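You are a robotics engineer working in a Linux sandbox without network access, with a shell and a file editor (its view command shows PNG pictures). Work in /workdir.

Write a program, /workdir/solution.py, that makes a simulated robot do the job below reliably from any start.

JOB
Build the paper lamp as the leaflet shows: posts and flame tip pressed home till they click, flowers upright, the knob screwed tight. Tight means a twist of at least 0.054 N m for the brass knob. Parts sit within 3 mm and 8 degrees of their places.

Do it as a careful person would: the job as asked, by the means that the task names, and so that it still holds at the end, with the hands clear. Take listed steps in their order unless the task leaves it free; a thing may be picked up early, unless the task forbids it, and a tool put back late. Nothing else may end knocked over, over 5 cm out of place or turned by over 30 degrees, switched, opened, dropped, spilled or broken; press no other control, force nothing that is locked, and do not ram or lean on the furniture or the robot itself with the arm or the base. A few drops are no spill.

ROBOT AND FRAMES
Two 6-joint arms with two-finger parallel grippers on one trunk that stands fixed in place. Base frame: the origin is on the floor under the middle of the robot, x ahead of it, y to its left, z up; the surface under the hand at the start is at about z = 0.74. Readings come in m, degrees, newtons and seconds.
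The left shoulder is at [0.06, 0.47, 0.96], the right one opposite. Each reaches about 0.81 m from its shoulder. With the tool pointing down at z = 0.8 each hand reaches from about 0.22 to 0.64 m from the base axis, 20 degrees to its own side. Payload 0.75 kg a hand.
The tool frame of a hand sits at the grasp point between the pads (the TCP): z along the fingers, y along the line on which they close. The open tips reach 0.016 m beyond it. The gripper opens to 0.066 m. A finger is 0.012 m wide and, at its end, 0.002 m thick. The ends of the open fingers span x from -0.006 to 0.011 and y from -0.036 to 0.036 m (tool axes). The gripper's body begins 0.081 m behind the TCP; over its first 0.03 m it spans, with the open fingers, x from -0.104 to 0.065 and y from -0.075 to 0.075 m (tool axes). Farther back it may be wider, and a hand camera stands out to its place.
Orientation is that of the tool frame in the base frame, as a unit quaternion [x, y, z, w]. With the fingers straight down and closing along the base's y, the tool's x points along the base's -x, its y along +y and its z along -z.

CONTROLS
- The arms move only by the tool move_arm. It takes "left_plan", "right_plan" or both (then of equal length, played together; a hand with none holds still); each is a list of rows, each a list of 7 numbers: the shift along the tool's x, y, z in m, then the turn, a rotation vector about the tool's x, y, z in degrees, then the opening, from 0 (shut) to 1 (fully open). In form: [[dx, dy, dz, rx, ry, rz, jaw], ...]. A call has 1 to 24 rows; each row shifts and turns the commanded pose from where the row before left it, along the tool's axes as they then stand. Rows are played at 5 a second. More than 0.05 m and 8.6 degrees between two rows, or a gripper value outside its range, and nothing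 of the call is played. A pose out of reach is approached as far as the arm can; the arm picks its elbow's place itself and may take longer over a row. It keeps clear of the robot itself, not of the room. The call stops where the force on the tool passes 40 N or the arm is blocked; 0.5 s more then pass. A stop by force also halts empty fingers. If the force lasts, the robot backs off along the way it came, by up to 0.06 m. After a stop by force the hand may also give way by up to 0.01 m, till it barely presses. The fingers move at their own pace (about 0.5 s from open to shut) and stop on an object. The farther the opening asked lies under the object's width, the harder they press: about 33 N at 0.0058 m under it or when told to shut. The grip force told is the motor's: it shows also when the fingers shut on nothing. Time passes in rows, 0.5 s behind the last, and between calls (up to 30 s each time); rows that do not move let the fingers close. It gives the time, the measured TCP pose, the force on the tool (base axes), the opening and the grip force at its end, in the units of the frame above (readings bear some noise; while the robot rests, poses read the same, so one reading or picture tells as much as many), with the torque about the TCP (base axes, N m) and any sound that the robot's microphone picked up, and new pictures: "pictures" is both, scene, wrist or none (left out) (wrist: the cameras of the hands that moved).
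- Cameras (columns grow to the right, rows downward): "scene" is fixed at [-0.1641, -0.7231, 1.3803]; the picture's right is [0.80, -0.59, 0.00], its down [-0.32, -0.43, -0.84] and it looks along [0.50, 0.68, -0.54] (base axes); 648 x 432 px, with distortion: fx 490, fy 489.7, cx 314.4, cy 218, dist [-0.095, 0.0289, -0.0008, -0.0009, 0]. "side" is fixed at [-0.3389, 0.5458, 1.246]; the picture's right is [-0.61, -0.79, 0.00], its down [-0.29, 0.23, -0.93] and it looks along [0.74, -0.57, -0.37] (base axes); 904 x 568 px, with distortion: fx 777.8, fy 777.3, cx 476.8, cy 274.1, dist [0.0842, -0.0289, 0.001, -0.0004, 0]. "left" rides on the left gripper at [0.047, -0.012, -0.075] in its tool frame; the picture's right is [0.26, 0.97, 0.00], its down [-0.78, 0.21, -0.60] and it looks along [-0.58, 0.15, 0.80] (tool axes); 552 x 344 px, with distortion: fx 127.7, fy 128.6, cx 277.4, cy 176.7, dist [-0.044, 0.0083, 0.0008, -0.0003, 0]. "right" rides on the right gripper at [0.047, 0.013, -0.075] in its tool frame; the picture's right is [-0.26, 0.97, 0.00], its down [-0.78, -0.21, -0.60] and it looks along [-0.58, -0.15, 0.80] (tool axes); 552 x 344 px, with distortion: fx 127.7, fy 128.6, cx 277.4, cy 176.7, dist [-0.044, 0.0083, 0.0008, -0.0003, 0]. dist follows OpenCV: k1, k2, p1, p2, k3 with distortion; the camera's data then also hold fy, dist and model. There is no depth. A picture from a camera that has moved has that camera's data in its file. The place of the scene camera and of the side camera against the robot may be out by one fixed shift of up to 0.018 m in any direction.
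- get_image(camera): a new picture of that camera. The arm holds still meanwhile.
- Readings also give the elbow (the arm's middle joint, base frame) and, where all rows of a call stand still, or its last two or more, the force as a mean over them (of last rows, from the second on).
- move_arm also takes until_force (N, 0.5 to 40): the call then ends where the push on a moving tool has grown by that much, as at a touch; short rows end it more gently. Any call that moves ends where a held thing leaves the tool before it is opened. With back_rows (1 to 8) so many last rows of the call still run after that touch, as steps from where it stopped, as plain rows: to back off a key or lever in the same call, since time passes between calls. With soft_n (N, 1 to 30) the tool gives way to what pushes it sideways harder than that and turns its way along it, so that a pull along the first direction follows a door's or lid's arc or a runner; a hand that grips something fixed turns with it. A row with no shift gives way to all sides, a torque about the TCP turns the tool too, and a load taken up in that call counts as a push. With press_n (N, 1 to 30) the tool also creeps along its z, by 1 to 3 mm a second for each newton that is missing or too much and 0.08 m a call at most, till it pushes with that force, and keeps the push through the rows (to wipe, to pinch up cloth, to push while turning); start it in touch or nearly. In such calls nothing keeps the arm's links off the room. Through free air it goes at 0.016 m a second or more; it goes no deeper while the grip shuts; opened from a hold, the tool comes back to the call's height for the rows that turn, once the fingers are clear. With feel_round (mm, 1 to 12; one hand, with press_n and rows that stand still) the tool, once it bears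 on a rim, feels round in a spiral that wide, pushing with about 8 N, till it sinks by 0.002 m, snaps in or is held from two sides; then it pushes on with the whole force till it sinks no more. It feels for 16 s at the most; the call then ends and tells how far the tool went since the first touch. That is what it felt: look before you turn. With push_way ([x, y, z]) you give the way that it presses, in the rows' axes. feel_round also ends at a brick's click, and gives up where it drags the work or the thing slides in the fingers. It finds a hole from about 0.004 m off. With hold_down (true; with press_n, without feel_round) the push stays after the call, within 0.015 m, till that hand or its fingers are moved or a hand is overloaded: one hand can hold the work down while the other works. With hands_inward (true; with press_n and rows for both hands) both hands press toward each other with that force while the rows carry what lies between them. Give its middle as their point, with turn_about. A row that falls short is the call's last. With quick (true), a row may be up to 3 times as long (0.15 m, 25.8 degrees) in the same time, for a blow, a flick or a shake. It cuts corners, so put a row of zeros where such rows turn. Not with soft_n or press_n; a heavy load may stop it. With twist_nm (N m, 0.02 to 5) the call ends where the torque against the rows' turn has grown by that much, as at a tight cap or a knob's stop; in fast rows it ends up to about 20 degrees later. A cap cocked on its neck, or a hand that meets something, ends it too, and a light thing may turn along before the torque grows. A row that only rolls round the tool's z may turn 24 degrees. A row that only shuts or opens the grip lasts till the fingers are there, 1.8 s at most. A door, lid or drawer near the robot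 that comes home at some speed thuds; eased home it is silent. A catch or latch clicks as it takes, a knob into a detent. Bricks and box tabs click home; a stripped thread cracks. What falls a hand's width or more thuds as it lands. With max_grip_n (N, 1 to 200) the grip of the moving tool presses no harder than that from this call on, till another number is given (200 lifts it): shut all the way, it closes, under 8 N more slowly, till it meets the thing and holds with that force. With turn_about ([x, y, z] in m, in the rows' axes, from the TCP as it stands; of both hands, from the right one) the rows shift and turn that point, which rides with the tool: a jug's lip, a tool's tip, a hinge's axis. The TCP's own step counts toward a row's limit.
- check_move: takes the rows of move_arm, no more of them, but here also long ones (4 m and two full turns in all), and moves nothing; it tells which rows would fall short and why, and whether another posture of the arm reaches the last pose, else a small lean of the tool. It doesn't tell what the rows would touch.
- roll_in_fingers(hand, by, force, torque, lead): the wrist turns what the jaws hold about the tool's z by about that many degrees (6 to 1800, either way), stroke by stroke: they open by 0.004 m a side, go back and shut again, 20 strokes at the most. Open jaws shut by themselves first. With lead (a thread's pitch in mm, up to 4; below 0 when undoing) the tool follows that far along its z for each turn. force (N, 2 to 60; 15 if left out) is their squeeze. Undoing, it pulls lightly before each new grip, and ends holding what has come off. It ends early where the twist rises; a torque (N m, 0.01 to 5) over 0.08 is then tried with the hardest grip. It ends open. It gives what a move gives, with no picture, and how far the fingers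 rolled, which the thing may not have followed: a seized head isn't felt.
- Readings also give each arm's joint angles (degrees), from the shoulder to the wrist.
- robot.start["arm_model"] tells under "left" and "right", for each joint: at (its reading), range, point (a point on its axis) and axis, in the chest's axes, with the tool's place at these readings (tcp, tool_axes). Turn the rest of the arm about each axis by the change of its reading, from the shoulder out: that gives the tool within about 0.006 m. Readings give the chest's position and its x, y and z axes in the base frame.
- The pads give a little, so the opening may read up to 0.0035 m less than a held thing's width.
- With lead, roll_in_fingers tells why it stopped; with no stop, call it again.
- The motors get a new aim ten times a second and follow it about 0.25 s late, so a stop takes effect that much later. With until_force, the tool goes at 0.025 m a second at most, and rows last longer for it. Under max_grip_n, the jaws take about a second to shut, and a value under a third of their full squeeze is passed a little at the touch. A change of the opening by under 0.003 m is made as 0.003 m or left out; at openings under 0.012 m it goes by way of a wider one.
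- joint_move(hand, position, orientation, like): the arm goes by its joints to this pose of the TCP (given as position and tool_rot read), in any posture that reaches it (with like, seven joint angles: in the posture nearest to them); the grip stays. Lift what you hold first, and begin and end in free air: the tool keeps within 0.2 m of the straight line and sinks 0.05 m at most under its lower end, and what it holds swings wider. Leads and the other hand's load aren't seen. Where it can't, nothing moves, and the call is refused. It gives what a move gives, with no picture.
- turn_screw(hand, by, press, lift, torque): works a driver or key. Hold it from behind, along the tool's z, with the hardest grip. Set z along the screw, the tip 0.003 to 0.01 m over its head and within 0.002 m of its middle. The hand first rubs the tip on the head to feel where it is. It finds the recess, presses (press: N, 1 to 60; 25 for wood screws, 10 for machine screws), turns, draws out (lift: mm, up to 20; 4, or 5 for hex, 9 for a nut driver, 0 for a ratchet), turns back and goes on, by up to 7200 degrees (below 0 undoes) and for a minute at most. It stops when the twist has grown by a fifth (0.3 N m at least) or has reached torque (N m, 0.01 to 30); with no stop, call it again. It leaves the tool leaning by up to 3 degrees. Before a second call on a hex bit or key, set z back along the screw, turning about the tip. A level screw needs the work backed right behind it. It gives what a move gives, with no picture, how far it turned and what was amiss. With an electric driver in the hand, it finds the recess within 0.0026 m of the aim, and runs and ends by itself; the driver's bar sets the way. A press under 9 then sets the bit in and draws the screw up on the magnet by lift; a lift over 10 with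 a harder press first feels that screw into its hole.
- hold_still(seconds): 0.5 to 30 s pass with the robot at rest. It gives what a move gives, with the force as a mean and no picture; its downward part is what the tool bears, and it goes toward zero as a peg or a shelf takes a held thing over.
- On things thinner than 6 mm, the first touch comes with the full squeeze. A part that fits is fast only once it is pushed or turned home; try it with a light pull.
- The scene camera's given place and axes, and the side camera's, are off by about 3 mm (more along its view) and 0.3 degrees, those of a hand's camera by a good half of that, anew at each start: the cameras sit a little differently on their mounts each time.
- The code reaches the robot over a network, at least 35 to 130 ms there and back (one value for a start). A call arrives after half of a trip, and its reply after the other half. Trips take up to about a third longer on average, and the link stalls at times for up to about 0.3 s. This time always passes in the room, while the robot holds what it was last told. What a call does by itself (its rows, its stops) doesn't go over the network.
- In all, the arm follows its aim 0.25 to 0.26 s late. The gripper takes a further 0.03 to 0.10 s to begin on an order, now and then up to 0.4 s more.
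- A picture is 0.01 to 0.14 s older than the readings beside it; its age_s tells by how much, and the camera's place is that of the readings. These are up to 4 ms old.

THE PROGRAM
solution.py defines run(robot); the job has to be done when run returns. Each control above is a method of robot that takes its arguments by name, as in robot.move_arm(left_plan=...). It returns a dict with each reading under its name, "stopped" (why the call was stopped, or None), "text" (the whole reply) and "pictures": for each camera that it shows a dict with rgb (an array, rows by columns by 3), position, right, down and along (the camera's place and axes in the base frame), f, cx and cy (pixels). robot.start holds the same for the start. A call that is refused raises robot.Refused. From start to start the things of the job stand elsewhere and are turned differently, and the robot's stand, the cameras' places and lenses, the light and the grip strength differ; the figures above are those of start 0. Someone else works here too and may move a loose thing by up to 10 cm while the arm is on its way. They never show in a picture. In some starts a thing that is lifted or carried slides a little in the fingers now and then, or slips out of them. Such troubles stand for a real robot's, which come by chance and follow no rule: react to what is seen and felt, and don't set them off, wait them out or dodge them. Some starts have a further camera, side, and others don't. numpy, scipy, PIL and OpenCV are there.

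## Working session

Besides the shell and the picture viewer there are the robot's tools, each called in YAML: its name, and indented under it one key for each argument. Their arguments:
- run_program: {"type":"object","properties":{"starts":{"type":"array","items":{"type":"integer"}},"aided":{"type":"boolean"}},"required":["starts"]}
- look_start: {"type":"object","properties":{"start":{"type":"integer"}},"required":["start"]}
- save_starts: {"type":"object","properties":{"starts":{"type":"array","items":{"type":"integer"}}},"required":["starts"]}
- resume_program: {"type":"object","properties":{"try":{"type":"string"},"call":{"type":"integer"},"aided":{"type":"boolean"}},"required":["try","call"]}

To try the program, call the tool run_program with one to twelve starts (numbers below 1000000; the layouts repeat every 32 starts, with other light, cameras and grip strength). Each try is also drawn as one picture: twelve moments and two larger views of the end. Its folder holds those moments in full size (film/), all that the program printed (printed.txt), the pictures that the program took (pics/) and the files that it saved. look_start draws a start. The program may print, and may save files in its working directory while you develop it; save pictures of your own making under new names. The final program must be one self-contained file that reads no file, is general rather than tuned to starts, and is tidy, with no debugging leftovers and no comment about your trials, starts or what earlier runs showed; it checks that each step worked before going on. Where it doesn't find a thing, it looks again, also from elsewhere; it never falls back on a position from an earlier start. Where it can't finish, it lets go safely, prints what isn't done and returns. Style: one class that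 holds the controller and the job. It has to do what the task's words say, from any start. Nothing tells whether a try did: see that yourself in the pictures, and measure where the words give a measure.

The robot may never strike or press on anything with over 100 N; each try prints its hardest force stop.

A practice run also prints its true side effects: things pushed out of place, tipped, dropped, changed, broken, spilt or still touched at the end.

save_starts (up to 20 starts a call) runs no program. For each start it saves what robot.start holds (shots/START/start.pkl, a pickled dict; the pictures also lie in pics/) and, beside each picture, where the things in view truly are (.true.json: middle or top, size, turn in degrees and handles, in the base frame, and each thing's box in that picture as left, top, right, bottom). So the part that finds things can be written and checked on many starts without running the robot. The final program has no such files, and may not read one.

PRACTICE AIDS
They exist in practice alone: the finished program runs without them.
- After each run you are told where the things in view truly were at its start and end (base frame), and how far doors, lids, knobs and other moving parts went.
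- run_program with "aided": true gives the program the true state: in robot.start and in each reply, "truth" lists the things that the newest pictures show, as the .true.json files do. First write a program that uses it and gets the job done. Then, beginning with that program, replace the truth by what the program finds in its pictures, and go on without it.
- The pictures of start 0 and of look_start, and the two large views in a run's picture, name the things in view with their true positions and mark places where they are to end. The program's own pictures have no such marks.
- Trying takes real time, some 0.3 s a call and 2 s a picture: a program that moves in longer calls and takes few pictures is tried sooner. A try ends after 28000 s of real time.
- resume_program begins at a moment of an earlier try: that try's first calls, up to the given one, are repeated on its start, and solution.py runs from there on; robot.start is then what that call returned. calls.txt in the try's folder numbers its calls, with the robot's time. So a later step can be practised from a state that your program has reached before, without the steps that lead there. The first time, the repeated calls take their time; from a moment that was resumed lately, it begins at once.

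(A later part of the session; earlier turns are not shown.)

```bash
cd /workdir && cat src/10_head.py src/20_geom.py src/30_camera.py src/40_shape.py
```

```text
"""Builds the paper lamp of the leaflet with two soft-jointed arms.

The hand cameras find their true poses on the grid of the craft board, which
calibrates the arms. Parts are found by fitting edge models to the pictures.
The right arm assembles; the left arm feeds it and watches the insertions.
"""
import contextlib
import functools
import itertools
from types import SimpleNamespace as Record

import cv2
import numpy as np
from scipy.spatial import ConvexHull
from scipy.spatial.distance import cdist
from scipy.spatial.transform import Rotation

rad, deg, norm = np.radians, np.degrees, np.linalg.norm
X, Y, Z = np.eye(3)

# The arms (m, rad, N m / rad).
SHOULDER = {"left": np.array([0.06, 0.47, 0.96]), "right": np.array([0.06, -0.47, 0.96])}
MIRROR = {"left": -1.0, "right": 1.0}
UPPER_ARM, FOREARM, HAND = 0.30585, 0.3, 0.1997
ELBOW_BEND = np.arctan2(0.05955, 0.3)
JOINT_LOW = rad([-170, -100, 22, -170, -100, -170])
JOINT_HIGH = rad([170, 68, 170, 170, 120, 170])
STIFFNESS = np.array([43.0, 265.0, 227.0, 78.0, 37.0, 10.4])
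LINK_WEIGHTS = 9.81 * np.array([0.8, 0.85, 0.9])
SAG = rad([0.0, -0.138, -0.108, -0.556, -0.357, 0.0])
DEAD_BAND = rad([0.146, 0.177, 0.43, 0.176, 0.207, 0.184])
BAND_GROWTH = rad([0.0, 0.086, 0.0, 0.1, 0.04, 0.0])
FULL_OPENING = 0.066
MODEL_SCATTER = np.diag(np.r_[[0.0006] * 3, rad([0.15] * 3)] ** 2)

# A finger, from its inner tip's plane outward: two convex bodies and its outline as the hand camera sees it.
FINGER_BODIES = [1e-3 * np.array(corners) for corners in (
    [(x, y, 16) for x in (-0.6, 9.3) for y in (0, 1.6)]
    + [(20.4, 21, -35), (23, 5, -40), (-23.7, 6.3, -50), (-20, 6, -59), (-22, 25, -59), (24, 25, -59)],
    [(x, y, z) for x, z in ((22, -42), (28.5, -47.5), (31, -54), (20, -82), (-20, -82), (-20, -58)) for y in (5.5, 26)])]
FINGER_OUTLINE = 1e-3 * np.array([[(-2.4, 0.5, 10.7), (-22.5, 6.0, -46.7)], [(2, 0, 16), (7, 0, 16)],
                                  [(9.6, 2.2, 14.5), (14.3, 10.3, -7)]])

# The board's frame has the base frame's axes and heights; its origin is under the lamp base's place on the mat.
DESK_Z, MAT_Z, GRID = 0.74, 0.748, 0.02
MAT_MIDDLE, MAT_HALF = np.array([-0.035, 0.0]), np.array([0.12, 0.44])
DESK_EDGE = -0.19
BLOOM = 0.3  # how far, in pixels, bright areas may spread over their edges
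SURVEY = {"right": [(-0.07, -0.1), (-0.06, -0.3), (-0.03, -0.4), (-0.02, -0.15), (-0.1, 0.0)],
          "left": [(-0.1, 0.15), (-0.1, 0.33), (0.0, 0.36), (-0.1, 0.2), (-0.1, 0.03)]}


# Poses are 4 x 4 matrices; a twist is a shift and a rotation vector.

def pose(position=(0, 0, 0), rotation=np.eye(3)):
    out = np.eye(4)
    out[:3, :3], out[:3, 3] = rotation, position
    return out


def inverse(a):
    return pose(-a[:3, :3].T @ a[:3, 3], a[:3, :3].T)


def apply(a, points):
    return np.asarray(points, float) @ a[:3, :3].T + a[:3, 3]


def turn(vector):
    angle = norm(vector)
    if angle < 1e-12:
        return np.eye(3)
    x, y, z = np.asarray(vector) / angle
    k = np.array([[0, -z, y], [z, 0, -x], [-y, x, 0]])
    return np.eye(3) + np.sin(angle) * k + (1 - np.cos(angle)) * k @ k


def unit(v):
    return v / norm(v, axis=-1, keepdims=True)


def wrap(angle, period=2 * np.pi):
    return (angle + period / 2) % period - period / 2


def twisted(a, twist):
    """The pose shifted, and turned about its own origin, in base axes."""
    return pose(a[:3, 3] + twist[:3], turn(twist[3:]) @ a[:3, :3])


def twist_between(a, b):
    return np.r_[b[:3, 3] - a[:3, 3], Rotation.from_matrix(b[:3, :3] @ a[:3, :3].T).as_rotvec()]


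def shifted(a, shift):
    return pose(a[:3, 3] + shift, a[:3, :3])


def heading(a):
    return np.arctan2(a[1, 0], a[0, 0])


def tool_pose(position, azimuth=0.0, tilt=0.0):
    """Fingers down, then tilted toward the azimuth (degrees); the camera trails."""
    return pose(position, turn(Z * rad(azimuth)) @ turn(-Y * rad(tilt)) @ np.diag([-1.0, 1.0, -1.0]))


def chain(side, q):
    """The tool's pose, the joints' axes and a point on each axis."""
    s, shoulder = MIRROR[side], SHOULDER[side]
    waist = turn(Z * s * q[0])
    elbow = shoulder + waist @ turn(Y * (q[1] + ELBOW_BEND))[:, 2] * UPPER_ARM
    fore = waist @ turn(Y * (q[1] + q[2]))
    wrist = elbow + fore[:, 2] * FOREARM
    rolled = fore @ turn(Z * s * q[3])
    tool = rolled @ turn(Y * q[4]) @ turn(Z * s * q[5])
    axes = np.array([s * Z, waist[:, 1], waist[:, 1], s * fore[:, 2], rolled[:, 1], s * tool[:, 2]])
    return pose(wrist + tool[:, 2] * HAND, tool), axes, np.array([shoulder, shoulder, elbow, wrist, wrist, wrist])


def jacobian(side, q, point=None):
    tool, axes, origins = chain(side, q)
    point = tool[:3, 3] if point is None else point
    return np.vstack([np.cross(axes, point - origins).T, axes.T])


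def joints_for(side, tool):
    """The elbow-up joint angles for a tool pose, or None where it is out of reach."""
    s = MIRROR[side]
    wrist = tool[:3, 3] - tool[:3, 2] * HAND - SHOULDER[side]
    reach = norm(wrist)
    if not 0.1 < reach < UPPER_ARM + FOREARM - 1e-4:
        return None
    azimuth, slope = np.arctan2(wrist[1], wrist[0]), np.arctan2(norm(wrist[:2]), wrist[2])
    upper = slope - np.arccos((UPPER_ARM ** 2 + reach ** 2 - FOREARM ** 2) / (2 * UPPER_ARM * reach))
    fore = slope + np.arccos((FOREARM ** 2 + reach ** 2 - UPPER_ARM ** 2) / (2 * FOREARM * reach))
    m = (turn(Z * azimuth) @ turn(Y * fore)).T @ tool[:3, :3]
    return np.array([s * azimuth, upper - ELBOW_BEND, fore - upper + ELBOW_BEND, s * np.arctan2(m[1, 2], m[0, 2]),
                     np.arccos(np.clip(m[2, 2], -1, 1)), s * np.arctan2(m[2, 1], -m[2, 0])])


def joints_near(side, q, tool, trust):
    """Joint angles q, refined by a reading of the tool's pose that has this trust per m and per rad."""
    weight = np.repeat(trust, 3)
    for _ in range(2):
        slope, miss = jacobian(side, q) * weight[:, None], twist_between(chain(side, q)[0], tool) * weight
        q = q + np.linalg.solve(slope.T @ slope + np.eye(6) * 1e6, slope.T @ miss)
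    return q


def dead_band(side, q):
    """The middle and the half width of the lead that each joint needs; both grow with the weight it bears."""
    tool, axes, origins = chain(side, q)
    centres = [(origins[0] + origins[2]) / 2, (origins[2] + origins[3]) / 2, origins[3] + 0.09 * tool[:3, 2]]
    load = np.zeros(6)
    for centre, weight, count in zip(centres, LINK_WEIGHTS, (2, 4, 6)):
        load[:count] += (axes * np.cross(centre - origins, -Z * weight)).sum(1)[:count]
    return SAG * load, DEAD_BAND + BAND_GROWTH * np.abs(load)


@functools.lru_cache(None)
def hand_spheres(opening):
    """Rows of centre and radius that fill the hand, in its tool frame, with a margin that grows toward the wrist."""
    along = np.linspace(0, 1, 13)[:, None] ** 1.7
    finger = np.vstack([np.array([tip, 1.2, 14.8, 1.4]) * (1 - along) + np.array([root, 15.5, -55, 10.5]) * along
                        for tip, root in ((0.6, -13), (8.1, 21))] + [(-8, 16, -72, 13), (8, 16, -72, 13)])
    finger[:, 1] += 500 * opening
    body = [np.linspace((x, -64, -90, 14), (x, 64, -90, 14), 9) for x in (-9, 13)]
    body += [[(54, y, -82, 17), (40, y, -98, 14), (-88, y, -118, 24), (-60, y, -118, 24)] for y in (-10, 10)]
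    body.append(np.linspace((0, 0, -122, 34), (0, 0, -200, 38), 4))
    balls = 1e-3 * np.vstack([finger, finger * [1, -1, 1, 1], *body])
    balls[:, 3] += 0.04 * (0.015 - balls[:, 2])
    return balls


# A view is a picture with its lens and the camera's pose.

def make_view(picture):
    u, _, vt = np.linalg.svd(np.c_[picture["right"], picture["down"], picture["along"]])
    rgb = np.asarray(picture["rgb"], np.float32)
    return Record(rgb=rgb, soft=cv2.GaussianBlur(rgb, (0, 0), 0.6) + 14, pose=pose(picture["position"], u @ vt),
                  focal=np.array([picture["f"], picture.get("fy", picture["f"])]),
                  centre=np.array([picture["cx"], picture["cy"]]), lens=np.array(picture.get("dist", [0.0] * 5), float),
                  size=np.array(rgb.shape[1::-1]), free=np.ones(rgb.shape[:2], np.float32), blockers=[],
                  grey=np.full(3, 128.0))


def distort(lens, xy):
    k1, k2, p1, p2, k3 = lens
    x, y = xy[..., 0], xy[..., 1]
    r = x * x + y * y
    gain = 1 + r * (k1 + r * (k2 + r * k3))
    return np.stack([x * gain + 2 * p1 * x * y + p2 * (r + 2 * x * x),
                     y * gain + 2 * p2 * x * y + p1 * (r + 2 * y * y)], -1)


def project(view, points, camera=None):
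    local = apply(inverse(view.pose if camera is None else camera), points)
    xy = local[..., :2] / np.maximum(local[..., 2:], 1e-4)
    limit = 1.25 * norm(view.size / 2 / view.focal)
    xy = xy * np.minimum(1, limit / np.maximum(norm(xy, axis=-1, keepdims=True), 1e-9))
    return distort(view.lens, xy) * view.focal + view.centre


def rays(view, pixels):
    """Unit rays in the camera's axes."""
    goal = (np.asarray(pixels, float) - view.centre) / view.focal
    xy = goal.copy()
    for _ in range(16):
        xy += 0.6 * (goal - distort(view.lens, xy))
    return unit(np.concatenate([xy, np.ones_like(xy[..., :1])], -1))


def at_height(camera, directions, height):
    world = directions @ camera[:3, :3].T
    return camera[:3, 3] + world * (height - camera[2, 3]) / np.minimum(world[..., 2:], -1e-3)


def sample(image, pixels, border=cv2.BORDER_REPLICATE):
    flat = np.asarray(pixels, np.float32).reshape(-1, 2)
    grid = np.pad(flat, ((0, -len(flat) % 512 + 512), (0, 0))).reshape(-1, 512, 2)
    out = cv2.remap(image, grid[..., 0], grid[..., 1], cv2.INTER_LINEAR, borderMode=border)
    return out.reshape(-1, *image.shape[2:])[:len(flat)].reshape(*np.shape(pixels)[:-1], *image.shape[2:])


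def in_sight(view, pixels):
    return sample(view.free, pixels, cv2.BORDER_CONSTANT) > 0.99


def past_fingers(view, eye, opening):
    """The mask of the pixels that a hand's own fingers leave free; eye is the camera in the tool frame."""
    pixels = np.stack(np.meshgrid(*(np.arange(0.5, size, 2) for size in view.size)), -1)
    ways = (rays(view, pixels) @ eye[:3, :3].T).astype(np.float32)
    free = ways[..., 2] > 0.03
    for corners, side in itertools.product(FINGER_BODIES, (-1, 1)):
        planes = ConvexHull((corners + Y * opening / 2) * [1, side, 1]).equations
        rate = ways @ planes[:, :3].T.astype(np.float32)
        reach = (0.0007 - planes[:, 3] - planes[:, :3] @ eye[:3, 3]) / np.where(rate == 0, 1e-9, rate)
        free &= np.where(rate < 0, reach, 0).max(-1) > np.where(rate > 0, reach, 1).min(-1)
    return cv2.resize(free.astype(np.float32), tuple(view.size))


def grid_marks(view):
    """Points on thin pale lines: their rays, the normals of the lines' planes, a pixel's angle."""
    smooth = cv2.GaussianBlur(np.log(view.rgb.mean(2) + 12), (0, 0), 1.1)
    gx, gy, xx, yy, xy = (cv2.Sobel(smooth, cv2.CV_32F, a, b) / c
                          for a, b, c in ((1, 0, 8), (0, 1, 8), (2, 0, 4), (0, 2, 4), (1, 1, 4)))
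    mean, spread = (xx + yy) / 2, np.hypot((xx - yy) / 2, xy)
    crest = mean - spread
    colour = cv2.GaussianBlur(view.rgb, (0, 0), 1.5)
    found = (crest < -0.004) & (np.abs(mean + spread) < -0.45 * crest) & (colour.mean(2) > 35)
    found &= (np.ptp(colour, axis=2) < 0.25 * (colour.max(2) + 8)) & (view.free > 0.99)
    found[:3] = found[-3:] = found[:, :3] = found[:, -3:] = False
    row, column = np.nonzero(found)
    skew, stretch = (cv2.GaussianBlur(a * (crest < 0), (0, 0), 1.5)[found] for a in (xy, xx - yy))
    angle = 0.5 * np.arctan2(-2 * skew, -stretch)
    across = np.c_[np.cos(angle), np.sin(angle)]
    step = across * (-(np.c_[gx[found], gy[found]] * across).sum(1) / crest[found])[:, None]
    near = (np.abs(step) < 0.6).all(1)
    pixels, across = (np.c_[column, row] + step)[near], across[near]
    ray = rays(view, pixels)
    normal = unit(np.cross(ray, rays(view, pixels + across[:, ::-1] * [1, -1])))
    return Record(ray=ray, normal=normal, pixel=np.abs((rays(view, pixels + across) * normal).sum(1)))


def over_mat(marks, camera, margin):
    place = at_height(camera, marks.ray, MAT_Z)[:, :2] - MAT_MIDDLE
    return (np.abs(place) < MAT_HALF + margin).all(1) & (marks.ray @ camera[2, :3] < -0.2)


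def grid_guesses(marks, camera, pivot, span):
    """Camera poses, turned about the pivot by up to span degrees, in which the marks repeat like the grid."""
    normal, ray = marks.normal @ camera[:3, :3].T, marks.ray @ camera[:3, :3].T
    use = over_mat(marks, camera, 0.03) & (np.abs(normal[:, :2]).min(1) < 0.25) & (ray[:, 2] < -0.45)
    use = np.nonzero(use)[0][::max(1, use.sum() // 1200)]
    if len(use) < 30:
        return []
    family = np.abs(normal[use, 0]) < np.abs(normal[use, 1])
    steps = rad(np.linspace(-span, span, 2 * int(np.ceil(span / 1.6)) + 1))
    tries = np.array(list(itertools.product(steps, repeat=3)))
    turns = Rotation.from_rotvec(tries[norm(tries, axis=1) <= 1.15 * rad(span)]).as_matrix()
    places = pivot + turns @ (camera[:3, 3] - pivot)
    turned = np.einsum("gij,nj->gni", turns, ray[use])
    bins, extent, spectra = 2048, 12.0, []
    for axis in (0, 1):
        part = turned[:, family == axis]
        index = np.round(part[..., axis] / -part[..., 2] / extent * bins).astype(int) % bins
        counts = np.bincount((index + bins * np.arange(len(turns))[:, None]).ravel(), minlength=bins * len(turns))
        spectra.append(np.fft.rfft(counts.reshape(-1, bins), axis=1)[:, :400])
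    heights = MAT_Z + np.arange(400) / extent * GRID
    score = (np.abs(spectra[0]) + np.abs(spectra[1])) * (np.abs(heights - places[:, 2:]) < 0.002 * span + 0.004)
    guesses = []
    for g in np.argsort(-score.max(1))[:3]:
        k = score[g].argmax()
        place = MAT_MIDDLE + np.angle([spectra[0][g, k], spectra[1][g, k]]) / (2 * np.pi) * GRID
        place = places[g, :2] + wrap(place - places[g, :2], GRID)
        guesses.append(pose([*place, heights[k]], turns[g] @ camera[:3, :3]))
    return guesses


def fit_grid(marks, camera, prior=None, scales=(2.5, 1.5, 1.0, 0.7, 0.5, 0.4, 0.4)):
    """Refines a camera pose on the grid; prior is a pose and its information matrix."""
    mean, weight = prior or (camera, np.diag([1e2] * 3 + [1.0] * 3))
    for scale in scales:
        normal = marks.normal @ camera[:3, :3].T
        use = over_mat(marks, camera, -0.006) & (np.abs(normal[:, :2]).min(1) < 0.12)
        axis = (np.abs(normal[use, 0]) < np.abs(normal[use, 1])).astype(int)
        each, eye = np.arange(len(axis)), camera[:3, 3]
        ray, point = marks.ray[use] @ camera[:3, :3].T, at_height(camera, marks.ray[use], MAT_Z)
        to_line = np.zeros((len(axis), 3))
        to_line[each, axis] = point[each, axis] - wrap(point[each, axis] - MAT_MIDDLE[axis], GRID) - eye[axis]
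        to_line[:, 2] = MAT_Z - eye[2]
        plane = np.cross(np.eye(3)[1 - axis], unit(to_line)) / marks.pixel[use, None]
        error, slope = (plane * ray).sum(1), np.c_[plane / norm(point - eye, axis=1)[:, None], np.cross(ray, plane)]
        resolved = GRID * np.abs(slope[each, axis]) > 3.5
        trust = 0.5 * resolved / (1 + (error / scale) ** 2) ** 2
        information = slope.T @ (slope * trust[:, None])
        pull = weight @ twist_between(camera, mean) - slope.T @ (trust * error)
        camera = twisted(camera, np.linalg.solve(information + weight, pull))
    hits = (np.abs(error) < 0.7) & resolved
    return Record(pose=camera, hits=int(hits.sum()), share=hits.sum() / max(resolved.sum(), 1), points=point[hits],
                  information=information)


# A shape is a set of blocks (boxes or upright cylinders) less its holes, with its edges.

def box(x, y, z, at=(0, 0)):
    return Record(low=np.array([x[0] + at[0], y[0] + at[1], z[0]]), round=False,
                  high=np.array([x[1] + at[0], y[1] + at[1], z[1]]))


def prism(width, z, at=(0, 0)):
    return box((-width / 2, width / 2), (-width / 2, width / 2), z, at)


def cylinder(width, z):
    block = prism(width, z)
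    block.round = True
    return block


def contains(blocks, points):
    inside = np.zeros(points.shape[:-1], bool)
    for block in blocks:
        within = ((points > block.low) & (points < block.high)).all(-1)
        inside |= within & (norm(points[..., :2], axis=-1) < block.high[0]) if block.round else within
    return inside


def make_shape(solids, holes=(), profile=(), gap=0.002, warm=True):
    """Edges are the boxes' creases, and the outline of a (radius, height) profile turned about z."""
    points, tangents = [np.zeros((0, 3))], [np.zeros((0, 3))]
    boxes = [b for b in (*solids, *holes) if not b.round]
    for axis in range(3):
        a, b = (axis + 1) % 3, (axis + 2) % 3
        corners = itertools.product(*({c for block in boxes for c in (block.low[k], block.high[k])} for k in (a, b)))
        cuts = sorted({c for block in boxes for c in (block.low[axis], block.high[axis])})
        counts = [(p, q, max(1, round((q - p) / gap))) for p, q in zip(cuts, cuts[1:]) if q - p > 0.4 * gap]
        along = np.array([p + (q - p) * (i + 0.5) / n for p, q, n in counts for i in range(n)])
        for corner in corners:
            line = np.zeros((len(along), 3))
            line[:, axis], line[:, [a, b]] = along, corner
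            around = line[:, None] + 1e-5 * np.array(
                [i * np.eye(3)[a] + j * np.eye(3)[b] for i in (-1, 1) for j in (-1, 1)])
            filled = contains([s for s in solids if not s.round], around) & ~contains(holes, around)
            points.append(line[filled.sum(1) % 2 == 1])
            tangents.append(np.tile(np.eye(3)[axis], (len(points[-1]), 1)))
    profile = np.array(profile, float).reshape(-1, 2)
    steps = unit(np.diff(profile, axis=0))
    for (radius, height), before, after in zip(profile[1:], steps, steps[1:]):
        if before @ after < 0.6:
            angle = np.linspace(0, 2 * np.pi, int(2 * np.pi * radius / gap) + 4, endpoint=False)
            points.append(np.c_[radius * np.cos(angle), radius * np.sin(angle), np.full_like(angle, height)])
            tangents.append(np.c_[-np.sin(angle), np.cos(angle), 0 * angle])
    flanks = [(*(p + (q - p) * (i + 0.5) / n), *step) for p, q, step in zip(profile, profile[1:], steps)
              if abs(step[1]) > 0.1 for n in [max(1, round(norm(q - p) / gap))] for i in range(n)]
    low, high = np.min([s.low for s in solids], 0), np.max([s.high for s in solids], 0)
    skin = [(r * np.cos(a), r * np.sin(a), h) for r, h in profile for a in rad(np.arange(0, 360, 30))]
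    for block in (s for s in solids if not s.round):
        grid = np.array(list(itertools.product(*(np.linspace(p, q, int((q - p) / 0.02) + 2)
                                                 for p, q in zip(block.low, block.high)))))
        skin += list(grid[((grid == block.low) | (grid == block.high)).any(1)])
    return Record(solids=list(solids), holes=list(holes), points=np.vstack(points), tangents=np.vstack(tangents),
                  flanks=np.array(flanks).reshape(-1, 4), low=low, high=high, middle=(low + high) / 2, warm=warm,
                  skin=np.array(skin))


def outline(shape, eye):
    """Edge points and their directions as seen from the eye, all in the shape's frame."""
    radius, height, outward, upward = shape.flanks.T
    cosine = (radius - outward / upward * (height - eye[2])) / max(norm(eye[:2]), 1e-6)
    radius, height, outward, upward, cosine = (np.tile(a[np.abs(cosine) < 1], 2)
                                               for a in (radius, height, outward, upward, cosine))
    angle = np.arctan2(eye[1], eye[0]) + np.arccos(cosine) * np.repeat([1, -1], len(cosine) // 2)
    c, s = np.cos(angle), np.sin(angle)
    return (np.vstack([shape.points, np.c_[radius * c, radius * s, height]]),
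            np.vstack([shape.tangents, np.c_[outward * c, outward * s, upward]]))


def passage(block, eye, steps, grow):
    """Where the lines eye + t * step enter and leave a block."""
    steps = np.where(np.abs(steps) < 1e-9, 1e-9, steps)
    near, far = (block.low - grow - eye) / steps, (block.high + grow - eye) / steps
    enter, leave = np.minimum(near, far).max(1), np.maximum(near, far).min(1)
    if block.round:
        a, b = (steps[:, :2] ** 2).sum(1), steps[:, :2] @ eye[:2]
        root = np.sqrt(np.maximum(b * b - a * (eye[:2] @ eye[:2] - (block.high[0] + grow) ** 2), 0))
        enter, leave = np.maximum(enter, (-b - root) / a), np.minimum(leave, (-b + root) / a)
    return enter, leave


def hidden(shape, eye, points, grow=-2e-5):
    """Which points the shape hides from the eye."""
    steps = points - eye
    out = np.zeros(len(points), bool)
    enter, leave = passage(Record(low=shape.low, high=shape.high, round=False), eye, steps, grow)
    some = np.nonzero(np.maximum(enter, 0) < np.minimum(leave, 1))[0]
    if len(some):
        holes = [passage(hole, eye, steps[some], -grow) for hole in shape.holes]
        for solid in shape.solids:
            enter, leave = passage(solid, eye, steps[some], grow)
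            enter, leave = np.maximum(enter, 0), np.minimum(leave, 1)
            blocked = enter < leave
            for first, last in holes:
                blocked &= (first > enter) | (last < leave)
            out[some] |= blocked
    return out


def distance(shape, points):
    """How far points lie outside a shape's solids."""
    nearest = np.inf
    for block in shape.solids:
        local = points - (block.low + block.high) / 2
        over = np.abs(local) - (block.high - block.low) / 2
        if block.round:
            over = np.stack([norm(local[..., :2], axis=-1) - block.high[0], over[..., 2]], -1)
        nearest = np.minimum(nearest, norm(np.maximum(over, 0), axis=-1) + np.minimum(over.max(-1), 0))
    return nearest


def unblocked(view, points, things):
    """Which points are in the picture and behind none of the things."""
    seen = in_sight(view, project(view, points))
    for thing in things:
        local = inverse(thing.pose)
        seen &= ~hidden(thing.shape, apply(local, view.pose[:3, 3]), apply(local, points), thing.grow)
    return seen


def visible_edges(view, group):
    """The edge points of a group of things that a view shows: places, directions, whether on warm wood."""
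    names = [thing.name for thing in group]
    others, found = [thing for thing in view.blockers if thing.name not in names], []
    for thing in group:
        eye = apply(inverse(thing.pose), view.pose[:3, 3])
        points, tangents = outline(thing.shape, eye)
        seen = ~hidden(thing.shape, eye, points)
        points, tangents = apply(thing.pose, points[seen]), tangents[seen] @ thing.pose[:3, :3].T
        seen = unblocked(view, points, others + [other for other in group if other is not thing])
        found.append((points[seen], tangents[seen], np.full(seen.sum(), thing.shape.warm)))
    return [np.concatenate(column) for column in zip(*found)]


def edge_profiles(view, points, tangents, warm, pivot, reach):
    """For each edge point: how a twist about the pivot moves it, and the picture's edge strength across it."""
    pixels = project(view, points)
    gain = np.stack([(project(view, points + 1e-5 * axis) - pixels) / 1e-5 for axis in np.eye(3)], -1)
    along = np.einsum("nij,nj->ni", gain, tangents)
    length = np.maximum(norm(along, axis=1), 1e-9)
    along /= length[:, None]
    across = along[:, ::-1] * [1, -1]
    shift = np.einsum("ni,nij->nj", across, gain)
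    line = pixels[:, None] + across[:, None] * np.arange(-reach - 1.5, reach + 1.6, 0.5)[:, None]
    colour = sum(sample(view.soft, line + k * along[:, None]) for k in (-1, 0, 1)) / 3
    slope = (colour[:, 4:-2] - colour[:, 2:-4]) * 2 / (colour[:, 6:] + colour[:, :-6])
    grey = slope.mean(-1)
    strength = np.sqrt(grey ** 2 + 1.5 * ((slope - grey[..., None]) ** 2).sum(-1))
    warmth = np.log(colour[..., 0] / colour[..., 2] * view.grey[2] / view.grey[0])
    gate = np.where(warm[:, None], np.clip((np.maximum(warmth[:, 6:], warmth[:, :-6]) - 0.1) / 0.12, 0.1, 1), 1)
    gate = gate * in_sight(view, line[:, 3:-3])
    return Record(slope=np.c_[shift, np.cross(points - pivot, shift)], strength=strength, sign=np.sign(grey),
                  step=norm(colour[:, 4:-2] - colour[:, 2:-4], axis=-1), score=gate * strength / (strength + 0.06),
                  weight=np.minimum(length * 0.001, 1))


def nearest_edges(edges, width):
    """The offset in pixels of the likeliest edge on each profile, its score, and its brighter side."""
    s = edges.step
    offsets = (np.arange(s.shape[1]) - s.shape[1] // 2) * 0.5
    merit = (edges.score * np.sqrt(edges.strength) * np.exp(-0.5 * (offsets / width) ** 2))[:, 1:-1]
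    merit = merit * (s[:, 1:-1] >= s[:, :-2]) * (s[:, 1:-1] > s[:, 2:])
    each, k = np.arange(len(s)), merit.argmax(1) + 1
    left, middle, right = s[each, k - 1], s[each, k], s[each, k + 1]
    fine = np.clip(0.25 * (left - right) / np.minimum(left - 2 * middle + right, -1e-9), -0.25, 0.25)
    return offsets[k] + fine, edges.score[each, k] * (merit.max(1) > 0), edges.sign[each, k]


def best_shift(edges, slope):
    """A random search, from coarse to fine, for the amounts that lay the profiles' middles on edges."""
    every = max(1, len(slope) // 400)
    score = (edges.score * edges.weight[:, None])[::every].astype(np.float32)
    slope, rng, size = slope[::every].astype(np.float32), np.random.default_rng(0), slope.shape[1]
    tries, spread = np.vstack([np.zeros(size), rng.normal(size=(2000, size))]), 1.0
    for blur in (3.0, 2.0, 1.2, 0.8, 0.5):
        table = cv2.GaussianBlur(score, (15, 1), blur)
        table -= table.mean(1, keepdims=True)
        index = np.clip(2 * tries.astype(np.float32) @ slope.T + table.shape[1] / 2, 0, table.shape[1] - 1)
        merit = table[np.arange(len(table)), index.astype(int)].mean(1) - 0.002 * (tries ** 2).sum(1)
        best, spread = tries[np.argsort(-merit)[:30]], spread * 0.55
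        noise = rng.normal(size=(750, size)) * spread * rng.uniform(0.1, 1, (750, 1))
        tries = np.vstack([best, np.repeat(best, 25, 0) + noise])
    return best[0]


def fit_edges(views, group, freedom, pivot=None):
    """Fits a rigid group of things to the views; the columns of freedom are the twists it may be off by."""
    pivot = group[0].pose[:3, 3] if pivot is None else pivot

    def motion(amount):
        return twisted(pose(pivot), freedom @ amount) @ pose(-pivot)

    def gather(amount, reach):
        moved = [copy_at(thing, motion(amount) @ thing.pose) for thing in group]
        edges = [vars(edge_profiles(view, *visible_edges(view, moved), pivot, reach)) for view in views]
        edges = Record(**{key: np.concatenate([each[key] for each in edges]) for key in edges[0]})
        return edges, edges.slope @ freedom

    amount = np.zeros(freedom.shape[1])
    failed = Record(motion=np.eye(4), pose=group[0].pose, quality=0.0, count=0, amount=amount, sigma=amount + 1, bloom=0)
    edges, slope = gather(amount, 1)
    if len(slope) < 8:
        return failed
    reach = min(np.ceil(2.5 * np.percentile(norm(slope, axis=1), 90)) + 2, 24)
    amount = best_shift(*gather(amount, reach))
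    for width, scale in ((1.5, 1.0), (1.0, 0.6), (0.8, 0.45)):
        edges, slope = gather(amount, 3)
        if len(slope) < 8:
            return failed
        offset, score, brighter = nearest_edges(edges, width)
        slope = np.c_[slope, BLOOM * brighter]
        step = np.zeros(slope.shape[1])
        for _ in range(4):
            trust = 2 * edges.weight * score ** 2 / (1 + ((offset - slope @ step) / scale) ** 2) ** 2
            information = slope.T @ (slope * trust[:, None]) + np.eye(len(step))
            step = np.linalg.solve(information, slope.T @ (trust * offset) - np.r_[amount, 0])
        amount = amount + step[:-1]
    matched = (np.abs(offset - slope @ step) < 0.8) & (score > 0.25)
    return Record(motion=motion(amount), pose=motion(amount) @ group[0].pose, amount=amount,
                  quality=float(edges.weight @ matched / edges.weight.sum()), count=int(matched.sum()),
                  sigma=np.sqrt(np.diag(np.linalg.inv(information)))[:-1], bloom=step[-1] * BLOOM)


def leeway(shift, tilt, spin, axes=np.eye(3)):
    """Twists along and about the given axes: shifts in m, tilts (about x and y) and spin (about z) in degrees."""
    sizes = np.r_[np.broadcast_to(shift, 3), rad(np.broadcast_to(tilt, 2)), rad(spin)]
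    return (np.kron(np.eye(2), axes) * sizes)[:, sizes > 0]


def make_thing(name, shape, place=None, grow=-2e-5):
    return Record(name=name, shape=shape, pose=place, grow=grow)


def copy_at(thing, place):
    return make_thing(thing.name, thing.shape, place, thing.grow)
```

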